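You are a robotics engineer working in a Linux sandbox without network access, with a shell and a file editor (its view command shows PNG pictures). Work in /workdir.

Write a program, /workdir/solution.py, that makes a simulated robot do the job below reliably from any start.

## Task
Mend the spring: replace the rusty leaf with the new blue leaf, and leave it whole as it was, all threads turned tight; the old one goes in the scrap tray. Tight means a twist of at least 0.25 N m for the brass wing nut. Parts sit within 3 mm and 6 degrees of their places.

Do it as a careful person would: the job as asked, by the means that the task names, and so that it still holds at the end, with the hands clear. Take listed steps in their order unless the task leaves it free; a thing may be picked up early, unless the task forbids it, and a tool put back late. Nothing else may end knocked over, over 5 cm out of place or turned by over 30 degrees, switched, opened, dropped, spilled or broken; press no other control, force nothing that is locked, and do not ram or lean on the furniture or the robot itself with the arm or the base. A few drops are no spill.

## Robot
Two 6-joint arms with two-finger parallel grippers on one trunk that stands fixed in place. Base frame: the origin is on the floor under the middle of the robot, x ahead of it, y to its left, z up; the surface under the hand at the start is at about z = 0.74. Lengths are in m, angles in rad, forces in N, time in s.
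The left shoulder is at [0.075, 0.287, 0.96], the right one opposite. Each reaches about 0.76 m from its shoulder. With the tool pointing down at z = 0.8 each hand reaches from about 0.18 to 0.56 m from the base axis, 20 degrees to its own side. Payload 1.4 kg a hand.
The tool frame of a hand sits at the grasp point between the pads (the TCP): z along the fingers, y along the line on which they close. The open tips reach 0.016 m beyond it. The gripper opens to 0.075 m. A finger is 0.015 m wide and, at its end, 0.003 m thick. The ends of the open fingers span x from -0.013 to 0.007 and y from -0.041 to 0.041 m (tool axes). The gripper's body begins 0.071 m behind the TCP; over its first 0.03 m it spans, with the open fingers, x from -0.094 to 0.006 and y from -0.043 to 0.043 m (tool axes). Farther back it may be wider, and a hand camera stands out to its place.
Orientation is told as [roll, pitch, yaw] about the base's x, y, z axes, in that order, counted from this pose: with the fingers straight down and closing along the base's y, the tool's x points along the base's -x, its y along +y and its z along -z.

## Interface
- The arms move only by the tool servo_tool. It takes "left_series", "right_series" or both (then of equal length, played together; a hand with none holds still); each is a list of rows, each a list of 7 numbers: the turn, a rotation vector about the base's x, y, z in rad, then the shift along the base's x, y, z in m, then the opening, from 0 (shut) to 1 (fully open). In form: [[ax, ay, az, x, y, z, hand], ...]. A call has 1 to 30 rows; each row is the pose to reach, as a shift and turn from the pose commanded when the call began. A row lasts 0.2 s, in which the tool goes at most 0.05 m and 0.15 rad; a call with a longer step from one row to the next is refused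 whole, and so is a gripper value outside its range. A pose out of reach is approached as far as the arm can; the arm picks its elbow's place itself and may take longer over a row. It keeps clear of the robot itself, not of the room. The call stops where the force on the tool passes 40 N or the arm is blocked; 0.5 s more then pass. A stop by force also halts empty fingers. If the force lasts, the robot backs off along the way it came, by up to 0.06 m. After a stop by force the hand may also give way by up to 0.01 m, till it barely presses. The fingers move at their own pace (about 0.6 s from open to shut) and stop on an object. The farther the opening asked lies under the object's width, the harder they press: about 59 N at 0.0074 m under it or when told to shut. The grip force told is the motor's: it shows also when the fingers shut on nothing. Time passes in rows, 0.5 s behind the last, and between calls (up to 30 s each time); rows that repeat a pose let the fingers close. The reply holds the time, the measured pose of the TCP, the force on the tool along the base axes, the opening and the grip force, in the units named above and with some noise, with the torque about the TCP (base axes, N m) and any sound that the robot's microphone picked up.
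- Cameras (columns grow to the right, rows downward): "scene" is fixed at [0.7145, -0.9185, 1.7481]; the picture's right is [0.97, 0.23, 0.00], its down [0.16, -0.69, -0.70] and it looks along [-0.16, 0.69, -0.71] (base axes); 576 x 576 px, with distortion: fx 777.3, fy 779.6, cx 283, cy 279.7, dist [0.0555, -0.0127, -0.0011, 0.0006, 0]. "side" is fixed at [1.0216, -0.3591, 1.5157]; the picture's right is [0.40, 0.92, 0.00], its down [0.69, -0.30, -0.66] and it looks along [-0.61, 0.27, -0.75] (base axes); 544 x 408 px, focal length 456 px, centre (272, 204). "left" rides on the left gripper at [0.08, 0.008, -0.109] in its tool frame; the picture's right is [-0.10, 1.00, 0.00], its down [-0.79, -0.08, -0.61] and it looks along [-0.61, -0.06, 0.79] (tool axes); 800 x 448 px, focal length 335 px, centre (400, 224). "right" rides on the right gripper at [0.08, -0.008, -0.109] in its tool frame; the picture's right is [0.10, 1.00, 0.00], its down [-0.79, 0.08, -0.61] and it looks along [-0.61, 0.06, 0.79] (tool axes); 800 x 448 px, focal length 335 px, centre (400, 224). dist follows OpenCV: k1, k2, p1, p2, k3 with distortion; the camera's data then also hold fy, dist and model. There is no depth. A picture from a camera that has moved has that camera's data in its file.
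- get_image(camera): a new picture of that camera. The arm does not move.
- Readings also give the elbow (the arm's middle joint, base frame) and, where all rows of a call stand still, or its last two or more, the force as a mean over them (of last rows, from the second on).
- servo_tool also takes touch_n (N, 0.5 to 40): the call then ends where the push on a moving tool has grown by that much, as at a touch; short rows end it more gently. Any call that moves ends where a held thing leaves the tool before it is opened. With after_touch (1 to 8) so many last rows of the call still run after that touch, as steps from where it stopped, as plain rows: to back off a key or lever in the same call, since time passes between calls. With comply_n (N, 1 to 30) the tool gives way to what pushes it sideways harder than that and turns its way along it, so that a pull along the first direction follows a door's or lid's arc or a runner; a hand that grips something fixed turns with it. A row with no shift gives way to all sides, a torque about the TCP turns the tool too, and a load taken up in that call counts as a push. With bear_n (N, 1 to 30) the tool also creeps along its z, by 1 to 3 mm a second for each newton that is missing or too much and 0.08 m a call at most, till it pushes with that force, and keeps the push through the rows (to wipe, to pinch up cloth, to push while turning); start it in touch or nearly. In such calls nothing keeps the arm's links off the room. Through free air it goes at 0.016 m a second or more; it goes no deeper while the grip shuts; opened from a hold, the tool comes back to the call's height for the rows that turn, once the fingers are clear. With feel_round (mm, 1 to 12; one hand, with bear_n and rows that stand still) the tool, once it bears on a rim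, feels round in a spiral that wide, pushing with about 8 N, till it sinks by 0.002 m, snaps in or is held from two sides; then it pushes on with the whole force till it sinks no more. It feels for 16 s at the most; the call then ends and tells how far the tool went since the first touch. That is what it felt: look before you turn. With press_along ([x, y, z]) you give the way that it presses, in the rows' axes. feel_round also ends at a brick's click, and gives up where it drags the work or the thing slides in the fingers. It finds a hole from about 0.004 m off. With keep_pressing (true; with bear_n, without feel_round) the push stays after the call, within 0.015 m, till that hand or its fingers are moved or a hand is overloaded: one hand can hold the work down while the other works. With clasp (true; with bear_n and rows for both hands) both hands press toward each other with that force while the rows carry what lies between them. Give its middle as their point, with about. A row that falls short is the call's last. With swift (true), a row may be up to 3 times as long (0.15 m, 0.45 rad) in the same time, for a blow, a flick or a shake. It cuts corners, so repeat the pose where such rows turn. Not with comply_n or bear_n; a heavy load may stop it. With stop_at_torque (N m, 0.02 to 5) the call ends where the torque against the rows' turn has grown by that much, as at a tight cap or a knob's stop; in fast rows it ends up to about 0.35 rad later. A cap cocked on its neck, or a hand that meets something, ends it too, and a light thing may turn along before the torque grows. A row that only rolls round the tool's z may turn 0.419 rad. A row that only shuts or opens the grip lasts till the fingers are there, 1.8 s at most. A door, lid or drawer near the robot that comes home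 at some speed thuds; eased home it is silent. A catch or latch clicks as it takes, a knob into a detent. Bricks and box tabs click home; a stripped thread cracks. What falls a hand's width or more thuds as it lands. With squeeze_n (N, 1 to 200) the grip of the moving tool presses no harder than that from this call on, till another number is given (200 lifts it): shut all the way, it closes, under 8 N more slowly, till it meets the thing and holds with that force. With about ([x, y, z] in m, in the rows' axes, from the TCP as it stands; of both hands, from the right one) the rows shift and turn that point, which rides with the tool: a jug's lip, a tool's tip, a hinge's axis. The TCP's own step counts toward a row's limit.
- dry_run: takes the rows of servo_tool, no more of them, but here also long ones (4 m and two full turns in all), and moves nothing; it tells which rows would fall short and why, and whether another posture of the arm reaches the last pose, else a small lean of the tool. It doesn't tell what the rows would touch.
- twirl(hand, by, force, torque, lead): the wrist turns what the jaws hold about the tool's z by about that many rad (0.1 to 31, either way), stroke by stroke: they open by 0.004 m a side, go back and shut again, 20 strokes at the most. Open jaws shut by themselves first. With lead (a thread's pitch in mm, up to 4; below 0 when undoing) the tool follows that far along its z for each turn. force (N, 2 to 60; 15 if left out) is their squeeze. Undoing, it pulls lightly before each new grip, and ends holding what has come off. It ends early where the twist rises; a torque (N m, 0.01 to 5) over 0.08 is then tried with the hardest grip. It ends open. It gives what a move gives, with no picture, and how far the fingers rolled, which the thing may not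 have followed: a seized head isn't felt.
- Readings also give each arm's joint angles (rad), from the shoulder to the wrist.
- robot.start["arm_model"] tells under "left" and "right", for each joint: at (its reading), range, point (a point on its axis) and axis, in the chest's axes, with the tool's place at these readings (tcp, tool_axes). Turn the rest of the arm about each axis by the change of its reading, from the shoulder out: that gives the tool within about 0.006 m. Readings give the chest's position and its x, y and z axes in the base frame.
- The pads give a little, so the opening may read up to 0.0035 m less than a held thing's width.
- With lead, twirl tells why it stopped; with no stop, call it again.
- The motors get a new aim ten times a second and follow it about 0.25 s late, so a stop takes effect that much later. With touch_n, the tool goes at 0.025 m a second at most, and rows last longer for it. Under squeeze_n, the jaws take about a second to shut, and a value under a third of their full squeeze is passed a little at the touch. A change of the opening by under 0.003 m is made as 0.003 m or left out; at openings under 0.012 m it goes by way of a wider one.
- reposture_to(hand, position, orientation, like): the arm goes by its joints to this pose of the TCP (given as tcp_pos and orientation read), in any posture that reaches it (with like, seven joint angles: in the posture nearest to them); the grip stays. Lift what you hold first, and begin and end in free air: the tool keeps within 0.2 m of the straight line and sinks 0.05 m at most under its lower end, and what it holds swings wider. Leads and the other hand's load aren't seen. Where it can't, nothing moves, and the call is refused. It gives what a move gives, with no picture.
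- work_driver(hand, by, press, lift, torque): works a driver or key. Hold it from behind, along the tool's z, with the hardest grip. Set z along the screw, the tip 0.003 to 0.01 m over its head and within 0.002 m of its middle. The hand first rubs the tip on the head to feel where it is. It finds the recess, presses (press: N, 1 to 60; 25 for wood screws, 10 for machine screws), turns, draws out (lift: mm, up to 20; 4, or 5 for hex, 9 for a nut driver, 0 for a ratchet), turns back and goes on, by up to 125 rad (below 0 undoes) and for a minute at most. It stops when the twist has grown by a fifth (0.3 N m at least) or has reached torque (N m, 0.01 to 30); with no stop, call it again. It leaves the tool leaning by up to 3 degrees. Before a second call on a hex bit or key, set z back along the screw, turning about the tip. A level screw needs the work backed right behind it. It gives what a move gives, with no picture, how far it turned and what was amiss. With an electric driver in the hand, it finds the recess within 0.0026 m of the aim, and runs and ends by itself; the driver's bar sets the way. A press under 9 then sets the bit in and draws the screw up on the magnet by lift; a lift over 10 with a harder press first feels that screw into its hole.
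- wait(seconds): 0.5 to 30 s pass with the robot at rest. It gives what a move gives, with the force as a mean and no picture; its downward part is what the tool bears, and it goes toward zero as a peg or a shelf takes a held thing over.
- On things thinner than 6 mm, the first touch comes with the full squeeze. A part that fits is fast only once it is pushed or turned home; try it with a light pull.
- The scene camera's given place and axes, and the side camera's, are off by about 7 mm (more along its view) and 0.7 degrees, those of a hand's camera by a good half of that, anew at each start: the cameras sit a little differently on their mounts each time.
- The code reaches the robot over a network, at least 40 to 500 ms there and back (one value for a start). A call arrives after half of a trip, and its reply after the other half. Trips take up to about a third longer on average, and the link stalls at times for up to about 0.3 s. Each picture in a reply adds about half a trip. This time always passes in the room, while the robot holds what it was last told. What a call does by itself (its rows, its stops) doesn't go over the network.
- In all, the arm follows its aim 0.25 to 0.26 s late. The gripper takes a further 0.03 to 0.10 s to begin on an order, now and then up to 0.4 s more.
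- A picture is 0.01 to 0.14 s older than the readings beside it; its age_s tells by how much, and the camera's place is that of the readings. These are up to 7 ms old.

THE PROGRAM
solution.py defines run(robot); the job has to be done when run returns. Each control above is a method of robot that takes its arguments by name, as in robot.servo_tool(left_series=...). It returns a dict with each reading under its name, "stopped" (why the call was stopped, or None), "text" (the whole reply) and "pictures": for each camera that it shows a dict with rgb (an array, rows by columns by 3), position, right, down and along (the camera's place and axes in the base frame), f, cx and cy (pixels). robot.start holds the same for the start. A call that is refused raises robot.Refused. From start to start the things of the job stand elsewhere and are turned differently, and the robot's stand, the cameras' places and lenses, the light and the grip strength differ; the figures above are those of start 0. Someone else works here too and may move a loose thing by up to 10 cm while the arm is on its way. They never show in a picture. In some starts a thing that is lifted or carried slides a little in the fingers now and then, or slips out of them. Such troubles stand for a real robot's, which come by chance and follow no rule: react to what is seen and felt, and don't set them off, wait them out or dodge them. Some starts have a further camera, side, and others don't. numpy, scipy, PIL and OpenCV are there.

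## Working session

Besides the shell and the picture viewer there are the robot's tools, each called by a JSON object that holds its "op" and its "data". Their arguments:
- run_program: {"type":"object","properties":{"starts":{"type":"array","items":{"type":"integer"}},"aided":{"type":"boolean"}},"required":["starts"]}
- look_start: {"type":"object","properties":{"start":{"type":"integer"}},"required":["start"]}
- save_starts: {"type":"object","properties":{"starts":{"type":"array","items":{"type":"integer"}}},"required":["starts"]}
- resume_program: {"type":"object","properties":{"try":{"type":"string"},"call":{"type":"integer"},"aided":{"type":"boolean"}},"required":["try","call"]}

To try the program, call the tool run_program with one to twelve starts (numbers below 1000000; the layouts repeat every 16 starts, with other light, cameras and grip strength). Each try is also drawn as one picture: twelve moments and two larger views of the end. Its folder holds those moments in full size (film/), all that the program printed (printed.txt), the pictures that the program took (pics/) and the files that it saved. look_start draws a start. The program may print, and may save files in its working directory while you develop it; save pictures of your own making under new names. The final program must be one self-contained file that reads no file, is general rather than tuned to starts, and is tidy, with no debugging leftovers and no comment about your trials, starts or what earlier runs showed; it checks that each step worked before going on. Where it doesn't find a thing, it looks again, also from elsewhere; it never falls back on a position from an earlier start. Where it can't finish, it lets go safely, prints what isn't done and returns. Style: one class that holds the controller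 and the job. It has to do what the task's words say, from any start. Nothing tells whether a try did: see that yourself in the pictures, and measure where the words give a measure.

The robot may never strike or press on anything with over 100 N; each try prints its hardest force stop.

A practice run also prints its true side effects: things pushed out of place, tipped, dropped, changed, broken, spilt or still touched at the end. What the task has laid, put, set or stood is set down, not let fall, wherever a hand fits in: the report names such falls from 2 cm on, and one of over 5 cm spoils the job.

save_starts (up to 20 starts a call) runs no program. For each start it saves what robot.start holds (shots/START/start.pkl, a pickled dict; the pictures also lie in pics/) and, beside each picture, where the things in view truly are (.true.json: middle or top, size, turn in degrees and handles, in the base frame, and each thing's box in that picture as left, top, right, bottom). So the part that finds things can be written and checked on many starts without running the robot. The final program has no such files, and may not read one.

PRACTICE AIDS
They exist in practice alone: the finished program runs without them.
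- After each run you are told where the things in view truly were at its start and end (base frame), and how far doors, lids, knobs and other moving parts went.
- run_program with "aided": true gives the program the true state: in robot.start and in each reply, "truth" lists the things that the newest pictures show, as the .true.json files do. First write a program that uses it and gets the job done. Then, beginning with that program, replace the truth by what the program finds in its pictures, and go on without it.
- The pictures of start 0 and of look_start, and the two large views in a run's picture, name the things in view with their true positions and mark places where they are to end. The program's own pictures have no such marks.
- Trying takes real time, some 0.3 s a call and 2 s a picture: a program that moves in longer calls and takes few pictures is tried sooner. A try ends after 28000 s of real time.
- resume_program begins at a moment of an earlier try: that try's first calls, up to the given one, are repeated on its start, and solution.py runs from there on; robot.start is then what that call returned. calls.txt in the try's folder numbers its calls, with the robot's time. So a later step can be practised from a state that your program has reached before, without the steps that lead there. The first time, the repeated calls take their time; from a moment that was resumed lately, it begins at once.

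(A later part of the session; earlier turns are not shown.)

```bash
cd /workdir; ls; wc -l src/*.py dev/*.py; cat src/a_geo.py
```

```text
dev
pics
runs
shots
solution.py
src
start0
view
  198 src/a_geo.py
  255 src/b_vis.py
   73 src/c_kin.py
  241 src/d_ctl.py
   13 dev/an1.py
   30 dev/an2.py
   14 dev/an3.py
   12 dev/an4.py
   69 dev/ba.py
   24 dev/ba2.py
   38 dev/base.py
   15 dev/col0.py
    8 dev/col1.py
   15 dev/e1.py
   23 dev/e2.py
   21 dev/edge.py
   33 dev/fit0.py
  119 dev/geo.py
   31 dev/grip.py
   10 dev/grip1.py
   67 dev/grip2.py
   53 dev/h.py
   52 dev/kin.py
   17 dev/mont.py
   20 dev/t1.py
   20 dev/t2.py
   25 dev/top.py
   36 dev/x1.py
   25 dev/x2.py
   18 dev/x3.py
   13 dev/zoom.py
 1588 total
"""Mend a leaf spring: swap its rusty leaf for the blue one.

Lengths are in millimetres. Poses are 4 x 4 matrices in the frame of the spring's stand: x runs
along the spring, y from the pins' heads to their tips, z up from the table. The hand cameras
measure where the hands truly are by fitting a model of the spring to their pictures.
"""
from types import SimpleNamespace

import cv2
import numpy as np
from numpy.linalg import inv, norm
from scipy.spatial.transform import Rotation

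HANDS = ("left", "right")
TABLE_HEIGHT = 740.0
FULL_OPENING = 75.0

# Materials, with the mean and spread of their colours (see material_maps).
WOOD, GREEN, DARK, STEEL, RED, BRASS, RUST, BLUE, FINGER = range(9)
COLOURS = np.array([
    [(0.00, 0.01, -0.06), (0.035, 0.05, 0.22)],
    [(-0.22, 0.09, -0.72), (0.06, 0.05, 0.29)],
    [(-0.02, 0.19, -0.86), (0.045, 0.045, 0.28)],
    [(-0.12, 0.25, -0.20), (0.06, 0.06, 0.33)],
    [(0.87, 0.12, -0.67), (0.17, 0.09, 0.39)],
    [(0.19, -0.65, -0.85), (0.09, 0.22, 0.50)],
    [(0.37, -0.18, -0.58), (0.07, 0.07, 0.26)],
    [(-0.38, 0.62, -0.47), (0.09, 0.09, 0.28)]], np.float32)

CLIP_X = 108.0
BOLT_TOP = 105.3
LEAF_THICKNESS = 8.0
PIN_HOLE_Z = 84.5
PIN_HOME_Y = -41.2


# ---------------------------------------------------------------- poses

def frame(rotation=np.eye(3), position=(0, 0, 0)):
    pose = np.eye(4)
    pose[:3, :3], pose[:3, 3] = rotation, position
    return pose


def rotation(vector):
    return cv2.Rodrigues(np.array(vector, float))[0]


def rotation_vector(matrix):
    return Rotation.from_matrix(matrix).as_rotvec()


def shift(x=0.0, y=0.0, z=0.0):
    return frame(position=(x, y, z))


def turn(axis, degrees):
    return frame(rotation(np.eye(3)["xyz".index(axis)] * np.radians(degrees)))


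def carry(pose, points):
    return points @ pose[:3, :3].T + pose[:3, 3]


def nudge(pose, step):
    """The pose shifted by step[:3] and turned about its own origin by step[3:]."""
    return frame(rotation(step[3:]) @ pose[:3, :3], pose[:3, 3] + step[:3])


def gap(start, goal):
    """The step that nudges start into goal."""
    return np.r_[goal[:3, 3] - start[:3, 3], rotation_vector(goal[:3, :3] @ start[:3, :3].T)]


def heading(pose):
    return np.degrees(np.arctan2(pose[1, 0], pose[0, 0]))


def spread(millimetres, degrees):
    """Covariance of a step, from the standard deviations of its shift and its turn."""
    return np.diag(np.r_[np.ones(3) * millimetres, np.ones(3) * np.radians(degrees)] ** 2)


def grip(position, yaw, lean):
    """A tool pose. At yaw 0 the jaws close along y and a lean points the fingers toward +x."""
    return shift(*position) @ turn("z", yaw) @ turn("y", 180 - lean)


# ---------------------------------------------------------------- shapes

def prism(outline, low, high, axis=2):
    return np.array([np.insert(np.array(outline, float), axis, end, 1) for end in (low, high)])


def box(x0, x1, y0, y1, z0, z1):
    return prism([(x0, y0), (x1, y0), (x1, y1), (x0, y1)], z0, z1)


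def rod(radius, low, high, axis=2, sides=12):
    angles = (np.arange(sides) + 0.5) * 2 * np.pi / sides
    return prism(radius * np.c_[np.cos(angles), np.sin(angles)], low, high, axis)


def solid(pieces):
    """Corners, face planes and edges of a body made of convex (material, two rings) pieces."""
    corners, normals, offsets, materials, first, edges = [], [], [], [], [], []
    for material, rings in pieces:
        count, corner, face = rings.shape[1], len(corners), len(normals)
        middle = rings.mean((0, 1))
        sides = [rings[[0, 0, 1, 1], [i, (i + 1) % count, (i + 1) % count, i]] for i in range(count)]
        for polygon in [*rings, *sides]:
            spokes = polygon - polygon.mean(0)
            normal = np.cross(spokes, np.roll(spokes, -1, 0)).sum(0)
            normal *= np.sign(normal @ (polygon.mean(0) - middle)) / norm(normal)
            normals.append(normal)
            offsets.append(normal @ polygon.mean(0))
            materials.append(material)
        for i in range(count):
            j = (i + 1) % count
            edges += [(corner + i, corner + j, face, face + 2 + i),
                      (corner + count + i, corner + count + j, face + 1, face + 2 + i),
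                      (corner + j, corner + count + j, face + 2 + i, face + 2 + j)]
        first.append(face)
        corners += list(rings.reshape(-1, 3))
    return SimpleNamespace(
        corners=np.array(corners), normals=np.array(normals), offsets=np.array(offsets),
        materials=np.array(materials), first=np.array(first), edges=np.array(edges),
        piece=np.searchsorted(first, np.arange(len(normals)), "right") - 1)


def leaf_pieces(half_length, material, top=0.0, tip_width=11.1):
    """An arched leaf, with the middle of its upper face at the height top."""
    stations = np.r_[np.linspace(23.5, half_length - 14, int(half_length / 32) + 1), half_length]
    rings = []
    for x in np.r_[-stations[::-1], stations]:
        width = tip_width if abs(x) == half_length else 17.1
        run = abs(x) - 23.5
        z = top - run ** 2 / 1070 + 2.65 * (run / 200) ** 3
        rings.append([(x, -width, z), (x, width, z),
                      (x, width, z - LEAF_THICKNESS), (x, -width, z - LEAF_THICKNESS)])
    return [(material, np.array(rings[i:i + 2])) for i in range(len(rings) - 1)]


def leaf_solid(half_length, material):
    return solid(leaf_pieces(half_length, material) + [(DARK, rod(5.0, -1, 0.1, sides=16))])


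def stand_solid():
    """The base plate with the bolt, the clips and the two leaves that stay on it."""
    pieces = [(GREEN, box(-255, 255, -40, 40, 0, 4)), (GREEN, box(-21.8, 21.8, -14.2, 14.2, 4, 60)),
              (STEEL, rod(4.1, 68, BOLT_TOP))]
    for x in (1, -1):
        pieces.append((STEEL, rod(5.6, -25.9, 25.9, 1) + [222.6 * x, 0, 20.5]))
        for y in (1, -1):
            flare = [(18.3, 88.8), (21.1, 88.8), (23.6, 97), (20.8, 97)]
            pieces += [(material, rings * [x, y, 1]) for material, rings in (
                (STEEL, rod(6.5, 4, 11.2, sides=6) + [170, 29.2, 0]),
                (GREEN, box(210, 235.2, 20.1, 25.7, 4, 31.5)),
                (STEEL, box(CLIP_X - 11, CLIP_X + 11, 18.3, 21.1, 48.6, 88.8)),
                (STEEL, prism(flare, CLIP_X - 11, CLIP_X + 11, 0)))]
    return solid(pieces + leaf_pieces(224.4, DARK, 68, 17.1) + leaf_pieces(165, DARK, 76))


def pin_solid():
    """A pin along y, with the outer end of its head at the origin."""
    point = np.array([rod(2.7, 66, 70, 1)[0], rod(1.5, 66, 70, 1)[1]])
    return solid([(RED, box(-7, 7, 0, 20, -7, 7)), (STEEL, rod(2.7, 20, 66, 1)), (STEEL, point)])


def nut_solid():
    wing = prism([(11.3, 4.3), (23.9, 9.6), (23.9, 23.5), (21.4, 24.8), (15, 24.8), (8.7, 12.8)], -2.3, 2.3, 1)
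    return solid([(BRASS, rod(10.4, 0, 12.4, sides=20)), (BRASS, wing), (BRASS, wing * [-1, 1, 1])])


def tray_solid():
    walls = [box(152, 155, -50, 50, 0, 25), box(-155, 155, 47, 50, 0, 25)]
    return solid([(STEEL, rings) for rings in [box(-155, 155, -50, 50, 0, 4), *walls,
                                               *(wall * [-1, -1, 1] for wall in walls)]])


def gripper_solid(hand, opening):
    """The fingers and their rail in the tool frame."""
    mirror = 1 if hand == "left" else -1
    levels = (15.6, 2, -6.5, -35, -50.6, -61.7)
    backs = (-1.7, -12.9, -21.5, -46.5, -64.1, -74.9)
    insides = (0, -0.4, 0.2, 1.8, 3.4, 4.2)
    pieces = [box(-80, -1.8, -38.1, 38.1, -100, -70.2),
              (box(-60, 5.2, -35.3, 24.7, -70.1, -63.2) + [0, opening / 2, 0]) * [1, mirror, 1]]
    for side, ridge, bevel, outsides in ((-1, 0.4, 0.5, (3.5, 6.1, 6.7, 18.1, 25, 26.6)),
                                         (1, -0.8, 3.0, (3.2, 5.8, 8.6, 20.4, 26.7, 26.9))):
        rings = [[(6.5, inside, z), (6.5, outside - (0.5 if z > 0 else bevel), z),
                  (6.0 if z > 0 else ridge, outside, z), (back, inside + 0.2, z), (back, inside, z)]
                 for z, back, inside, outside in zip(levels, backs, insides, outsides)]
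        rings = (np.array(rings) + [0, opening / 2, 0]) * [1, side * mirror, 1]
        pieces += [rings[i:i + 2] for i in range(len(rings) - 1)]
    return solid([(FINGER, rings) for rings in pieces])
```

```bash
cd /workdir; cat src/b_vis.py
```

```text
# ---------------------------------------------------------------- pictures

def material_maps(rgb):
    """For each material, how likely each pixel shows it; colours count from that of the table."""
    logs = np.log(cv2.GaussianBlur(rgb.astype(np.float32), (0, 0), 0.8) + 8)
    colour = np.dstack([logs[..., 0] - logs[..., 1], logs[..., 2] - logs[..., 1], logs.mean(2)])
    few = colour[::4, ::4].reshape(-1, 3)
    wood = few[((few > (0.02, -0.36, 4.5)) & (few < (0.26, -0.13, 6))).all(1)]
    colour -= np.median(wood, 0) if len(wood) > 300 else np.float32([0.12, -0.24, 4.85])
    odds = np.array([(1 + (((colour - mean) / sigma) ** 2).sum(2) / 6) ** -4.5 / sigma.prod()
                     for mean, sigma in COLOURS])
    return odds / (odds.sum(0) + 0.5)


def read_picture(picture):
    """A picture free of distortion, with its lens and the camera's pose in the base frame."""
    rgb, focal = picture["rgb"], np.array([picture["f"], picture.get("fy", picture["f"])])
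    centre = np.array([picture["cx"], picture["cy"]]) - 0.5
    if "dist" in picture:
        matrix = np.array([[focal[0], 0, centre[0]], [0, focal[1], centre[1]], [0, 0, 1]])
        rgb = cv2.undistort(np.ascontiguousarray(rgb), matrix, np.array(picture["dist"], float))
    axes = Rotation.from_matrix(np.array([picture[key] for key in ("right", "down", "along")]).T)
    return SimpleNamespace(
        rgb=rgb, focal=focal, centre=centre, size=np.array(rgb.shape[1::-1]), maps=material_maps(rgb),
        shade=np.sqrt(rgb.astype(np.float32) + 4) * 16,
        told=frame(axes.as_matrix(), np.array(picture["position"]) * 1000))


def project(view, points):
    return points[..., :2] / np.maximum(points[..., 2:], 1) * view.focal + view.centre


def rays_through(view, pixels):
    return np.c_[(pixels - view.centre) / view.focal, np.ones(len(pixels))]


def pick(image, pixels, outside=0.0):
    return cv2.remap(image, pixels.astype(np.float32), None, cv2.INTER_LINEAR, borderValue=outside)


def cast(bodies, rays):
    """What each ray from the camera meets first among the bodies {name: (solid, pose)}."""
    hit = SimpleNamespace(depth=np.full(len(rays), np.inf), body=np.full(len(rays), "", object),
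                          material=np.full(len(rays), WOOD), normal=np.zeros((len(rays), 3)))
    for name, (shape, pose) in bodies.items():
        corners = carry(pose, shape.corners)
        flat = corners[:, :2] / np.maximum(corners[:, 2:], 1e-3)
        near = np.flatnonzero(((rays[:, :2] >= flat.min(0)) & (rays[:, :2] <= flat.max(0))).all(1))
        if not len(near):
            continue
        normals = shape.normals @ pose[:3, :3].T
        slopes = (rays[near] @ normals.T).astype(np.float32)
        slopes[np.abs(slopes) < 1e-9] = 1e-9
        depths = (shape.offsets + normals @ pose[:3, 3]).astype(np.float32) / slopes
        entries = np.where(slopes < 0, depths, -1e9)
        enter = np.maximum.reduceat(entries, shape.first, 1)
        leave = np.minimum.reduceat(np.where(slopes > 0, depths, 1e9), shape.first, 1)
        enter = np.where((enter < leave) & (enter > 0), enter, np.inf)
        closer = enter.min(1) < hit.depth[near]
        near, enter, entries = near[closer], enter[closer], entries[closer]
        face = np.where(shape.piece == enter.argmin(1)[:, None], entries, -2e9).argmax(1)
        hit.depth[near], hit.body[near] = enter.min(1), name
        hit.material[near], hit.normal[near] = shape.materials[face], normals[face]
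    return hit


def outline(view, bodies, names, spacing=4.0):
    """Points on the edges of the named bodies that show in the picture, and the way across them."""
    starts, ends = [], []
    for shape, pose in (bodies[name] for name in names):
        front = shape.normals @ inv(pose)[:3, 3] > shape.offsets
        i, j, left, right = shape.edges.T
        sharp = (shape.normals[left] * shape.normals[right]).sum(1) < 0.75
        corners = carry(pose, shape.corners)
        shown = (front[left] != front[right]) | (front[left] & sharp)
        shown &= (corners[i, 2] > 5) & (corners[j, 2] > 5)
        starts.append(corners[i[shown]])
        ends.append(corners[j[shown]])
    starts, ends = np.vstack(starts), np.vstack(ends)
    along = project(view, ends) - project(view, starts)
    counts = np.minimum(np.round(norm(along, axis=1) / spacing), 300).astype(int)
    edge = np.repeat(np.arange(len(counts)), counts)
    share = (np.arange(len(edge)) - np.repeat(np.cumsum(counts) - counts, counts) + 0.5) / counts[edge]
    points = starts[edge] + (ends - starts)[edge] * share[:, None]
    pixels = project(view, points)
    across = along[edge] @ [[0, 1], [-1, 0]] / norm(along[edge], axis=1)[:, None]
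    keep = ((pixels > 5) & (pixels < view.size - 6)).all(1)
    keep[keep] = cast(bodies, rays_through(view, pixels[keep])).depth > points[keep, 2] - 0.7
    points, pixels, across = points[keep], pixels[keep], across[keep]
    a, b, far_a, far_b = (cast(bodies, rays_through(view, pixels + step * across)) for step in (-1.3, 1.3, -3.5, 3.5))
    crease = (a.material != WOOD) & ((a.normal * b.normal).sum(1) < 0.75)
    crease &= (far_a.material == a.material) & (far_b.material == a.material)
    keep = np.where(a.material == b.material, crease, True)
    if "gripper" in names:
        keep &= a.material != b.material
    else:
        keep &= ~np.any([(side.material == FINGER) & (side.depth < points[:, 2] + 3) for side in (far_a, far_b)], 0)
    across[b.depth < a.depth] *= -1
    return points[keep], across[keep]


def find_edges(view, pixels, across, reach):
    """How far across each point the picture's nearest clear edge lies, and how strong it is."""
    steps = np.arange(-reach - 1, reach + 1.01, 0.5)
    line = pixels[:, None] + steps[:, None] * across[:, None]
    along = (across @ [[0, 1], [-1, 0]])[:, None]
    shades = sum(pick(view.shade, np.clip(line + side * along, 0, view.size - 1)) for side in (-1, 0, 1)) / 3
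    slope, steps = norm(shades[:, 4:] - shades[:, :-4], axis=2), steps[2:-2]
    peaks = (slope[:, 1:-1] >= slope[:, :-2]) & (slope[:, 1:-1] > slope[:, 2:])
    merit = peaks * np.sqrt(slope[:, 1:-1]) * np.exp(-0.5 * (steps[1:-1] / (0.7 * reach)) ** 2)
    best, rows = merit.argmax(1) + 1, np.arange(len(pixels))
    before, peak, after = (slope[rows, best + k] for k in (-1, 0, 1))
    offsets = steps[best] + 0.25 * (before - after) / np.minimum(before - 2 * peak + after, -1e-6)
    found = merit.max(1) > 0
    return offsets * found, peak * found


def probes(view, bodies, names):
    """Points beside the named bodies' edges, by (material, whether it should show there)."""
    points, across = outline(view, bodies, names, 3.0)
    pixels = project(view, points)
    own = cast(bodies, rays_through(view, pixels - 1.3 * across)).material
    rays = rays_through(view, np.vstack([pixels + step * across for step in (-6, -2.5, 2.5, 6)]))
    hit, depth = cast(bodies, rays), np.tile(points[:, 2], 4)
    inside = np.isin(hit.body, names)
    material = np.where(inside, hit.material, np.tile(own, 4))
    usable = (inside | ((hit.depth > depth) & (hit.material != material))) & ~np.isin(material, (WOOD, FINGER))
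    points = rays * np.where(inside, hit.depth, depth)[:, None]
    groups = {}
    for key in sorted(set(zip(material[usable], inside[usable]))):
        members = points[usable & (material == key[0]) & (inside == key[1])]
        groups[key] = members[np.linspace(0, len(members) - 1, min(len(members), 50)).astype(int)]
    return groups


def cover(view, bodies):
    """The pixels behind which the bodies lie."""
    mask = np.zeros(view.size[::-1], np.uint8)
    for shape, pose in bodies:
        corners = carry(pose, shape.corners)
        for piece in np.split(corners, shape.edges[np.searchsorted(shape.edges[:, 2], shape.first[1:]), 0]):
            if (piece[:, 2] > 5).sum() > 2:
                cv2.fillConvexPoly(mask, cv2.convexHull(project(view, piece[piece[:, 2] > 5]).astype(np.int32)), 1)
    return cv2.dilate(mask, np.ones((5, 5))) > 0


def search(view, groups, anchor, covariance, hidden):
    """The step of the anchor frame that best lays the probes on their materials, and their score."""
    random = np.random.default_rng(0)
    local = {key: carry(inv(anchor), points).astype(np.float32) for key, points in groups.items()}
    total = sum(map(len, local.values()))

    def places(steps, points):
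        axes = (anchor[:3, :3] @ Rotation.from_rotvec(steps[:, 3:]).as_matrix()).astype(np.float32)
        return project(view, points @ axes.transpose(0, 2, 1) + carry(anchor, steps[:, :3])[:, None].astype(np.float32))

    mean, cloud = np.zeros(6), covariance
    scatter = places(random.multivariate_normal(mean, cloud, 50), np.vstack(list(local.values()))).std(0).mean()
    maps = {material: np.where(hidden, 0.3, view.maps[material]).astype(np.float32) for material, _ in local}
    for blur in (blur for blur in (9, 6, 4, 3, 2, 1.5, 1, 0.7) if blur <= max(1, scatter)):
        steps = random.multivariate_normal(mean, cloud, 3000 if cloud is covariance else 800)
        blurred = {material: cv2.GaussianBlur(image, (0, 0), blur) for material, image in maps.items()}
        scores = 0
        for (material, inside), points in local.items():
            shown = pick(blurred[material], places(steps, points), 0.3)
            scores = scores + (shown if inside else 1 - shown).sum(1) / total
        best = np.argsort(0.001 * ((steps @ inv(covariance)) * steps).sum(1) - scores)[:40]
        mean, cloud = steps[best[:15]].mean(0), 1.3 * np.cov(steps[best].T) + 1e-4 * covariance
    return mean, scores[best[0]]


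def fit(view, bodies, names, anchor, covariance, riders=()):
    """Fit the named bodies to the picture by moving the anchor frame, which the riders follow too.

    All poses are in the camera's frame; the covariance is that of a step in the anchor's own axes.
    """
    result = SimpleNamespace(step=np.zeros(6), score=0.0, agreement=0.0, points=np.zeros((0, 3)))

    def moved():
        motion = anchor @ nudge(np.eye(4), result.step) @ inv(anchor)
        return {name: (shape, motion @ pose if name in (*names, *riders) else pose)
                for name, (shape, pose) in bodies.items()}

    if len(outline(view, bodies, names)[0]) < 15:
        return result
    hidden = cover(view, [bodies[name] for name in bodies if name == "gripper" and name not in names])
    groups = probes(view, bodies, names)
    for (_, inside), points in groups.items():
        if inside:
            for pixel in project(view, points).astype(int):
                cv2.circle(hidden.view(np.uint8), tuple(map(int, pixel)), 6, 0, -1)
    if groups:
        result.step, result.score = search(view, groups, anchor, covariance, hidden)
    for reach in (4, 3, 2, 2):
        points, across = outline(view, moved(), names, 4.0 if "stand" in names else 2.5)
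        if len(points) < 15:
            result.agreement = 0.0
            return result
        offsets, strengths = find_edges(view, project(view, points), across, reach)
        pull = view.focal[0] / points[:, 2:] * np.c_[across, -(across * points[:, :2]).sum(1) / points[:, 2]]
        arms = points - carry(anchor, result.step[:3])
        slopes = np.c_[pull @ anchor[:3, :3], np.cross(arms, pull) @ anchor[:3, :3]]
        change = np.zeros(6)
        for _ in range(4):
            weights = np.clip(strengths / 25, 0, 1) ** 2 / (1 + ((offsets - slopes @ change) / (0.25 * reach)) ** 2)
            weights *= 4 * min(1.0, 100 / max(weights.sum(), 1))
            result.information = slopes.T @ (slopes * weights[:, None])
            change = np.linalg.solve(result.information + inv(covariance),
                                     slopes.T @ (weights * offsets) - inv(covariance) @ result.step)
        result.step = gap(np.eye(4), nudge(nudge(np.eye(4), result.step), change))
        result.points = points
        result.agreement = np.mean((np.abs(offsets - slopes @ change) < 0.8) & (strengths > 10))
    return result


def plan_view(view, image, middle, half_size, cell, height, outside=0.0):
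    """The image as it lies on a level plane, on a square grid of cells round the middle."""
    steps = np.arange(-half_size, half_size + cell / 2, cell)
    x, y = np.meshgrid(middle[0] + steps, middle[1] + steps)
    return pick(image, project(view, carry(inv(view.pose), np.dstack([x, y, x * 0 + height]))), outside)


def spot(view, bodies, middle, radius, hidden, explained):
    """Where on the table the bodies match the picture best: their level pose and its score."""
    size = max(norm(carry(pose, shape.corners)[:, :2], axis=1).max() for shape, pose in bodies.values())
    cell = np.clip(size / 40, 1.5, 4.0)
    count, margin = int(size / cell) + 5, int(radius / cell)
    steps = np.arange(-count, count + 1) * cell
    x, y = np.meshgrid(steps, steps)
    above = shift(z=5000) @ turn("x", 180)
    hit = cast({name: (shape, inv(above) @ pose) for name, (shape, pose) in bodies.items()},
               np.c_[x.ravel() / 5000, -y.ravel() / 5000, np.ones(x.size)])
    layers = []
    for material in set(hit.material) - {WOOD}:
        inside = (hit.material == material).reshape(x.shape).astype(np.uint8)
        if inside.sum() * cell ** 2 < 150:
            continue
        ring = cv2.dilate(inside, np.ones((7, 7))) - inside
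        image = np.where(hidden, 0.25, view.maps[material] * ~explained).astype(np.float32)
        height = 5000 - np.median(hit.depth[hit.material == material])
        layers.append((np.float32(inside / inside.sum() - 0.6 * ring / ring.sum()),
                       plan_view(view, image, middle, (count + margin) * cell, cell, height, 0.25)))
    distance = np.hypot(*np.meshgrid(*[np.arange(-margin, margin + 1) / margin] * 2))
    best = (-1.0, None)
    for yaw in range(0, 360, 4):
        spin = cv2.getRotationMatrix2D((count, count), -yaw, 1)
        scores = sum(cv2.matchTemplate(plane, cv2.warpAffine(pattern, spin, x.shape), cv2.TM_CCORR)
                     for pattern, plane in layers) / len(layers) - 0.05 * distance
        row, column = np.unravel_index(scores.argmax(), scores.shape)
        if scores[row, column] > best[0]:
            place = shift(middle[0] + (column - margin) * cell, middle[1] + (row - margin) * cell)
            best = (scores[row, column], place @ turn("z", yaw))
    return best[1], best[0]
```

```bash
cd /workdir; cat src/c_kin.py src/d_ctl.py
```

```text
# ---------------------------------------------------------------- arms

JOINT_FRICTION = np.array([3.5, 11, 5, 5, 6, 5]) * 1e-3



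def reading_pose(reply, hand):
    axes = Rotation.from_euler("xyz", reply[hand + "_orientation"]).as_matrix() @ np.diag([-1, 1, -1])
    return frame(axes, np.array(reply[hand + "_tcp_pos"]) * 1000)


def read_arm(start, hand):
    """An arm's joints in the base frame, and what the controller keeps about it."""
    model = {key: np.array(value) for key, value in start["arm_model"][hand].items()}
    real = norm(model["axis"], axis=1) > 0.5
    chest = frame(Rotation.from_matrix(np.array(start["chest axes"]).T).as_matrix(),
                  np.array(start["chest position"]) * 1000)
    axes = model["axis"][real] @ chest[:3, :3].T
    return SimpleNamespace(
        real=real, zero=model["at"][real], limits=model["range"][real].T,
        points=carry(chest, model["point"][real] * 1000), axes=axes / norm(axes, axis=1)[:, None],
        tool=chest @ frame(Rotation.from_matrix(model["tool_axes"].T).as_matrix(), model["tcp"] * 1000),
        joints=model["at"][real], command=model["at"][real], lead=np.zeros(6), sag=np.zeros(6),
        travel=0.0, opening=FULL_OPENING, held=None)


def forward(arm, joints):
    """The tool's pose as the motors tell it, its Jacobian, and the places of the joints."""
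    pose, points, axes = np.eye(4), [], []
    for point, axis, angle in zip(arm.points, arm.axes, joints - arm.zero):
        points.append(carry(pose, point))
        axes.append(pose[:3, :3] @ axis)
        swing = rotation(axis * angle)
        pose = pose @ frame(swing, point - swing @ point)
    pose, points, axes = pose @ arm.tool, np.array(points), np.array(axes)
    return pose, np.vstack([np.cross(axes, pose[:3, 3] - points).T, axes.T]), points


def inverse(arm, goal, joints):
    """The joint angles that come nearest to the goal, and by how much they miss it."""
    weights = np.array([1, 1, 1, 300, 300, 300])
    for _ in range(40):
        pose, jacobian, _ = forward(arm, joints)
        error, jacobian = weights * gap(pose, goal), weights[:, None] * jacobian
        step = np.linalg.solve(jacobian.T @ jacobian + 40 * np.eye(6), jacobian.T @ error)
        moved = np.clip(joints + step * 0.3 / max(0.3, np.abs(step).max()), *arm.limits)
        if np.abs(moved - joints).max() < 2e-5:
            break
        joints = moved
    return joints, norm(error)


def error_basis(pose, jacobian):
    """How a step of the stand, of each joint and of the tool on its wrist moves the tool."""
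    stand = np.eye(6)
    stand[:3, 3:] = np.cross(np.eye(3), pose[:3, 3]).T
    return np.hstack([stand, jacobian, np.kron(np.eye(2), pose[:3, :3])])


def error_variances(node, others):
    """How much of each term of error_basis a posture shares with the others."""
    same_arm = np.array([other.hand == node.hand for other in others])[:, None]
    same_load = np.array([other.held == node.held for other in others])[:, None]
    apart = norm(np.array([other.joints for other in others]) - node.joints, axis=1)[:, None]
    since = np.abs(np.array([other.travel for other in others]) - node.travel)[:, None]
    near, recent = np.exp(-0.5 * (apart / 0.8) ** 2), np.exp(-since / 1.0)
    joints = np.radians([1.5, 1, 1, 2, 2, 2]) ** 2 + np.radians([0.2, 0.3, 0.3, 0.5, 0.5, 0.5]) ** 2 * near
    joints = joints + np.radians([0.02, 0.15, 0.15, 0.2, 0.1, 0.1]) ** 2 * same_load
    tool = np.diag(spread(2.5, 0.7)) + np.diag(spread(1.5, 0.3)) * near + np.diag(spread(0.4, 0.15)) * recent
    stand = np.tile(np.diag(spread((25, 25, 8), (0.5, 0.5, 3))), (len(others), 1))
    return np.hstack([stand, joints * same_arm, tool * same_arm])


class SpringMender:
    """Steers the arms by what the cameras see, and does the job with them."""

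    def __init__(self, robot):
        self.robot = robot
        self.arms = {hand: read_arm(robot.start, hand) for hand in HANDS}
        self.sightings = []
        self.base = np.eye(4)
        self.fixed_cameras = {}
        self.parts = {"stand": self.part(stand_solid(), np.eye(4), 0),
                      "rusty leaf": self.part(leaf_solid(130, RUST), shift(z=84), 17.4),
                      "short leaf": self.part(leaf_solid(85, DARK), shift(z=92), 11.2),
                      "nut": self.part(nut_solid(), shift(z=92), 0),
                      "blue leaf": self.part(leaf_solid(130, BLUE), shift(z=84), 17.4, False),
                      "tray": self.part(tray_solid(), None, 0, False)}
        for name, x in (("left pin", -CLIP_X), ("right pin", CLIP_X)):
            self.parts[name] = self.part(pin_solid(), shift(x, PIN_HOME_Y, 82.5) @ turn("x", 1.8), 7.0)
        self.take_readings(robot.start)

    @staticmethod
    def part(shape, home, rest_height, fitted=True):
        """A thing of the job. Its pose counts from the tool while it is held, and is None while unknown."""
        return SimpleNamespace(shape=shape, home=home, rest_height=rest_height, fitted=fitted,
                               pose=home if fitted else None)

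    # ------------------------------------------------------------ where the hands are

    def take_readings(self, reply):
        self.reply = reply
        for hand, arm in self.arms.items():
            arm.width = reply[hand + "_grip_width"] * 1000
            self.set_joints(hand, reading_pose(reply, hand), np.array(reply[hand + "_joint angles"])[arm.real])

    def set_joints(self, hand, reading, near):
        arm = self.arms[hand]
        joints = inverse(arm, reading, near)[0]
        arm.travel += norm(joints - arm.joints)
        arm.joints = joints

    def node(self, hand, joints):
        """A posture of an arm, with the tool's pose as the motors tell it."""
        arm = self.arms[hand]
        pose, jacobian, _ = forward(arm, joints)
        pose = self.base @ pose
        return SimpleNamespace(hand=hand, joints=joints, held=arm.held, pose=pose,
                               travel=arm.travel + norm(joints - arm.joints),
                               basis=error_basis(pose, np.kron(np.eye(2), self.base[:3, :3]) @ jacobian))

    def shared_error(self, node, others):
        bases = np.array([other.basis for other in others])
        return np.einsum("af,nf,nbf->anb", node.basis, error_variances(node, others), bases).reshape(6, -1)

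    def learn(self, node, true_pose, covariance):
        """Add a sighting to the Gaussian process that tells how far the motors' readings are off."""
        node.error, node.noise = gap(node.pose, true_pose), covariance + spread(0.1, 0.03)
        self.sightings = self.sightings[:10] + self.sightings[10:][-110:] + [node]
        gram = np.vstack([self.shared_error(each, self.sightings) for each in self.sightings])
        for i, each in enumerate(self.sightings):
            gram[6 * i:6 * i + 6, 6 * i:6 * i + 6] += each.noise
        self.precision = inv(gram)
        weights = self.precision @ np.concatenate([each.error for each in self.sightings])
        self.terms = np.array([w @ each.basis for w, each in zip(weights.reshape(-1, 6), self.sightings)])

    def error(self, node):
        if not self.sightings:
            return np.zeros(6)
        return node.basis @ (error_variances(node, self.sightings) * self.terms).sum(0)

    def doubt(self, node):
        covariance = self.shared_error(node, [node])
        if self.sightings:
            shared = self.shared_error(node, self.sightings)
            covariance = covariance - shared @ self.precision @ shared.T
        return (covariance + covariance.T) / 2

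    def tool(self, hand):
        node = self.node(hand, self.arms[hand].joints)
        return nudge(node.pose, self.error(node))

    def joints_for(self, hand, goal, joints):
        """The joint angles that truly bring the tool to the goal, and by how much they miss it."""
        for _ in range(4):
            before = joints
            reading = inv(self.base) @ nudge(goal, -self.error(self.node(hand, joints)))
            joints, miss = inverse(self.arms[hand], reading, joints)
            if np.abs(joints - before).max() < 0.004:
                break
        return joints, miss

    # ------------------------------------------------------------ moving

    def play(self, hand, commands, **options):
        """Send the arm through these joint angles. Tells why it stopped, if it did."""
        arm = self.arms[hand]
        for first in range(0, len(commands), 30):
            start = forward(arm, arm.command)[0]
            steps = [gap(start, forward(arm, joints)[0]) for joints in commands[first:first + 30]]
            rows = [[*step[3:].tolist(), *(step[:3] / 1000).tolist(), arm.opening / FULL_OPENING] for step in steps]
            self.take_readings(self.robot.servo_tool(**{hand + "_series": rows}, **options))
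            if self.reply["stopped"]:
                arm.command, arm.lead = arm.joints, -arm.sag
                return self.reply["stopped"]
            arm.command = commands[first + len(rows) - 1]
        return None

    def drive(self, hand, *goals, stride=30.0, **options):
        """Go through the goals in straight lines, leading each joint by its friction and its sag."""
        arm = self.arms[hand]
        pose, joints, commands = self.tool(hand), arm.joints, [arm.command]
        for goal in goals:
            way = gap(pose, goal)
            count = max(int(max(norm(way[:3]) / stride, norm(way[3:]) / 0.13)) + 1, 3 // len(goals))
            for share in np.arange(1, count + 1) / count:
                arm.aim = self.joints_for(hand, nudge(pose, way * share), joints)[0]
                change, joints = (arm.aim - joints) / JOINT_FRICTION, arm.aim
                arm.lead = arm.lead + (np.sign(change) * JOINT_FRICTION - arm.lead) * (1 - np.exp(-0.7 * np.abs(change)))
                command = arm.aim + arm.lead + arm.sag
                step = gap(forward(arm, commands[-1])[0], forward(arm, command)[0])
                pieces = int(max(norm(step[:3]) / 44, norm(step[3:]) / 0.14)) + 1
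                commands += list(np.linspace(commands[-1], command, pieces + 1)[1:])
            pose = goal
        return self.play(hand, commands[1:] + commands[-1:], **options)

    def move(self, hand, *goals, tolerance=None, stride=30.0):
        """Drive through free air, then correct the last pose until it is within the tolerance."""
        arm = self.arms[hand]
        for attempt in range(12):
            if self.drive(hand, *(goals[-1:] if attempt else goals), stride=stride):
                return False
            short = arm.aim - arm.joints
            arm.sag = arm.sag + 0.2 * short
            arm.lead = arm.lead + 0.4 * short
            off = gap(self.tool(hand), goals[-1])
            if tolerance is None or (norm(off[:3] / tolerance) < 1 and norm(off[3:]) < 0.02):
                return True
        return False

    def set_opening(self, hand, opening, **options):
        arm = self.arms[hand]
        arm.opening = float(opening)
        self.play(hand, [arm.command], **options)
        return arm.width

    # ------------------------------------------------------------ seeing

    def place_of(self, name):
        for hand, arm in self.arms.items():
            if arm.held == name:
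                return self.tool(hand) @ self.parts[name].pose
        return self.parts[name].pose

    def bodies(self, view):
        """All that is known to stand before the camera, in its frame."""
        bodies = {name: (part.shape, inv(view.pose) @ self.place_of(name))
                  for name, part in self.parts.items() if part.pose is not None}
        if view.camera in HANDS:
            arm = self.arms[view.camera]
            bodies["gripper"] = (gripper_solid(view.camera, arm.width), inv(arm.mount))
        return bodies

    def calibrate_mount(self, hand, picture):
        """Find how the camera sits on its hand from the outline of the open fingers."""
        arm, view = self.arms[hand], read_picture(picture)
        arm.told_mount = inv(forward(arm, arm.joints)[0]) @ view.told
        shape = gripper_solid(hand, arm.width)
        view.size = view.size - (0, 18)
        points, across = outline(view, {"gripper": (shape, inv(arm.told_mount))}, ["gripper"], 3.0)
        bright = np.maximum(np.clip((view.shade.mean(2) - 135) / 25, 0, 1), 1 - view.maps[DARK] * 3).clip(0, 1)
        best = np.zeros(3)
        for span, blur in ((12, 5), (3, 2), (1, 1)):
            grid = np.stack(np.meshgrid(*[np.linspace(-span, span, 13)] * 3), -1).reshape(-1, 3)
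            offsets = best + grid * (0.8, 0.8, 1.5)
            image, pixels = cv2.GaussianBlur(bright, (0, 0), blur), project(view, points + offsets[:, None])
            contrast = pick(image, pixels + 1.5 * blur * across) - pick(image, pixels - 1.5 * blur * across)
            best = offsets[contrast.mean(1).argmax()]
        anchor = shift(*best)
        result = fit(view, {"gripper": (shape, anchor @ inv(arm.told_mount))}, ["gripper"], anchor, spread(3, 0.45))
        arm.mount = arm.told_mount @ inv(anchor @ nudge(np.eye(4), result.step))
        return result.agreement > 0.4

    def look(self, camera, picture=None):
        """Take a picture, and measure the camera's pose by the spring wherever that shows in it."""
        view = read_picture(picture or self.robot.get_image(camera=camera)["pictures"][camera])
        view.camera = camera
        if camera in HANDS:
            arm = self.arms[camera]
            self.set_joints(camera, view.told @ inv(arm.told_mount), arm.joints)
            node, pivot = self.node(camera, arm.joints), self.tool(camera)
            view.pose, covariance = pivot @ arm.mount, 2 * self.doubt(node) + spread(1.5, 0.5)
        else:
            pivot, covariance = np.eye(4), spread((20, 20, 12), (0.8, 0.8, 2.5))
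            view.pose = self.base @ view.told
        bodies, anchor = self.bodies(view), shift(*pivot[:3, 3])
        carried = [arm.held for arm in self.arms.values()]
        world = [name for name in bodies if name in self.parts and name not in carried]
        view.fit = fit(view, bodies, [name for name in world if self.parts[name].fitted],
                       inv(view.pose) @ anchor, covariance, world)
        view.sure = view.fit.agreement > 0.4 and len(view.fit.points) > 50
        if view.sure:
            correction = anchor @ inv(nudge(np.eye(4), view.fit.step)) @ inv(anchor)
            view.pose = correction @ view.pose
            if camera in HANDS:
                self.learn(node, correction @ pivot, inv(view.fit.information + inv(covariance)))
                view.pose = self.tool(camera) @ arm.mount
        return view

    def measure(self, view, name, covariance):
        """Refine the pose of a part from a picture. Tells whether the part showed there."""
        bodies, part = self.bodies(view), self.parts[name]
        result = fit(view, bodies, [name], bodies[name][1], covariance)
        seen = result.agreement > 0.4 and result.score > 0.55
        if seen:
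            part.pose = part.pose @ nudge(np.eye(4), result.step)
        return seen

    def find_loose(self, view, name, middle, radius):
        """Search the table round the middle for a part. Tells whether it was found."""
        part, before = self.parts[name], self.parts[name].pose
        others = {other: body for other, body in self.bodies(view).items() if other != name}
        hidden = cover(view, [others.pop("gripper")] if "gripper" in others else [])
        lying = shift(z=part.rest_height)
        place, score = spot(view, {name: (part.shape, lying)}, middle, radius, hidden, cover(view, others.values()))
        part.pose = place @ lying
        if score > 0.2 and self.measure(view, name, spread((6, 6, 2), (1.5, 1.5, 4))):
            return True
        part.pose = before
        return False

    def find_stand(self, pictures):
        """Set the frame of the stand from the picture that shows the whole spring best."""
        whole = {name: (part.shape, part.pose) for name, part in self.parts.items() if part.fitted}
        found = []
        for camera, picture in pictures.items():
            view = read_picture(picture)
            view.pose, nothing = shift(z=-TABLE_HEIGHT) @ view.told, np.zeros(view.size[::-1], bool)
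            place, score = spot(view, whole, (450, 0), 450, nothing, nothing)
            found.append((score * (0.75 if camera in HANDS else 1), place))
        score, place = max(found, key=lambda each: each[0])
        self.base = inv(shift(z=TABLE_HEIGHT) @ place)
        return score > 0.17
```

```bash
cd /workdir; cat dev/h.py dev/x3.py dev/use.sh; cat solution.py
```

```text
"""dev harness: loads src, logs fits and moves"""
import sys,pickle,json,time,os,glob
sys.path.insert(0,'/workdir/dev')
SRC=''.join(open(f).read() for f in sorted(glob.glob('/workdir/src/*.py')))
open('/tmp/all_src.py','w').write(SRC)
exec(compile(SRC,'/tmp/all_src.py','exec'))
np.set_printoptions(precision=2,suppress=True,linewidth=200)
def fmt(P):
    return '(%.1f %.1f %.1f | %s)'%(*P[:3,3],' '.join('%.1f'%a for a in Rotation.from_matrix(P[:3,:3]).as_euler('xyz',True)))
def fg(g): return '[%.1f %.1f %.1f | %.2f %.2f %.2f]'%(*g[:3],*np.degrees(g[3:]))
FITS=[];_fit=fit
def fit(view,bodies,names,anchor,cov,riders=()):
    t=time.time();r=_fit(view,bodies,names,anchor,cov,riders);FITS.append((view,names,r))
    print('    fit',getattr(view,'tag',''),names[0],'n',len(r.points),'score %.2f agree %.2f'%(r.score,r.agreement),fg(r.step),'%.1fs'%(time.time()-t))
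    if hasattr(view,'tag'):
        if not hasattr(view,'ov'): view.ov=cv2.resize((255*(view.rgb[:,:,::-1]/255.)**.8).astype(np.uint8),None,fx=2,fy=2,interpolation=cv2.INTER_CUBIC)
        for q in project(view,r.points): cv2.circle(view.ov,tuple(int(v*16) for v in (q+.5)*2-.5),14,(0,255,255) if 'stand' in names else (255,0,255),-1,cv2.LINE_AA,4)
        cv2.imwrite('ov_%s.jpg'%view.tag,view.ov,[1,88])
    return r
_rp=read_picture;TAG=[None]
def read_picture(p):
    v=_rp(p)
    if TAG[0]: v.tag=TAG[0];TAG[0]=None
    return v
class Spy:
    def __init__(s,r,n=0): s._r=r;s.start=r.start;s.Refused=getattr(r,'Refused',Exception);s.n=n;s.log=[]
    def __getattr__(s,name):
        f=getattr(s._r,name)
        def g(**k):
            s.n+=1;r=f(**k);s.log.append((s.n,name,k,{a:b for a,b in r.items() if a not in('pictures','arm_model')}));s.last=r;return r
        return g
class Dev(SpringMender):
    verbose=True
    def look(s,camera,picture=None):
        TAG[0]='%03d_%s'%(s.robot.n+(picture is None),camera);return super().look(camera,picture)
    def learn(s,node,true_pose,cov):
        if not hasattr(s,'allsight'): s.allsight=[]
        s.allsight.append(node);node.call=s.robot.n;super().learn(node,true_pose,cov)
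    def measure(s,view,name,cov):
        r=super().measure(view,name,cov);print('    meas',name,r,fmt(s.place_of(name)),('in hand '+fmt(s.parts[name].pose)) if any(a.held==name for a in s.arms.values()) else '');return r
    def drive(s,hand,*goals,**k):
        r=super().drive(hand,*goals,**k)
        if s.verbose or r: print('  #%d t%.0f %s -> (%.0f %.0f %.0f) off'%(s.robot.n,s.reply['time'],hand[0],*goals[-1][:3,3]),fg(gap(goals[-1],s.tool(hand))),'F',(s.base[:3,:3]@s.reply[hand+'_force']).round(0),'M',(s.base[:3,:3]@s.reply[hand+'_moment']).round(2),'w %.1f'%s.arms[hand].width,r or '')
        return r
    def set_opening(s,hand,o):
        w=super().set_opening(hand,o);print('  #%d open %s %.0f -> %.1f f %.0f'%(s.robot.n,hand,o,w,s.reply[hand+'_grasp_force']));return w
    def checkpoint(s,name):
        print('== checkpoint',name,'call',s.robot.n)
        pickle.dump((s.robot.n,{k:v for k,v in s.__dict__.items() if k!='robot'}),open('cp_%s.pkl'%name,'wb'))
    @classmethod
    def restore(cls,robot,path):
        n,d=pickle.load(open(path,'rb'));s=cls.__new__(cls);s.__dict__.update(d);s.robot=Spy(robot,n);return s
    def dump(s): pickle.dump((s.robot.log,getattr(s,'allsight',[]),s.base,s.arms),open('log.pkl','wb'))
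from h import *
def run(robot):
    s=Dev.restore(robot,'/workdir/runs/008_start0/cp_nut1.pkl');h='left';arm=s.arms[h];nut=s.parts['nut'];t0=time.time()
    for a in s.arms.values(): a.command=a.joints+a.lag;a.lead=a.lag;a.sag=np.zeros(6)
    def G(yaw,z): return shift(z=z)@turn('z',yaw)@grip((-1.5,0,20),0,15)
    def arc(a,b,z0,z1): return [G(y,z) for y,z in np.linspace((a,z0),(b,z1),int(abs(b-a)/7)+2)[1:]]
    try:
        for k in range(24):
            s.set_opening(h,62);v=s.look(h);nut.pose=shift(z=nut.pose[2,3]+.7)@turn('z',110);s.measure(v,'nut',spread((.2,.2,1.5),(.5,.5,10)));z=nut.pose[2,3]
            s.move(h,*arc(110,-70,z+4,z+4),G(-70,z+2),G(-70,z),tolerance=2.5)
            s.set_opening(h,0);z0=s.tool(h)[2,3];s.drive(h,*arc(-70,110,z,z+2));s.drive(h,G(110,z+16),stride=3)
            print('RISE',k,s.tool(h)[2,3]-z0,time.time()-t0,[l for l in s.reply['text'].split('\n') if 'sound' in l or 'hear' in l])
            if s.tool(h)[2,3]-z0>10: break
            s.drive(h,G(110,z+1),stride=5)
        nut.pose=inv(G(0,0));arm.held='nut'
        s.move(h,G(110,125));v=s.look(h);s.measure(v,'nut',spread(2,5))
        s.checkpoint('nut2')
    finally: s.dump()
printf "import sys\nsys.path.insert(0,'/workdir/dev')\nfrom $1 import run\n" > /workdir/solution.py
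import sys
sys.path.insert(0,'/workdir/dev')
from x3 import run
```

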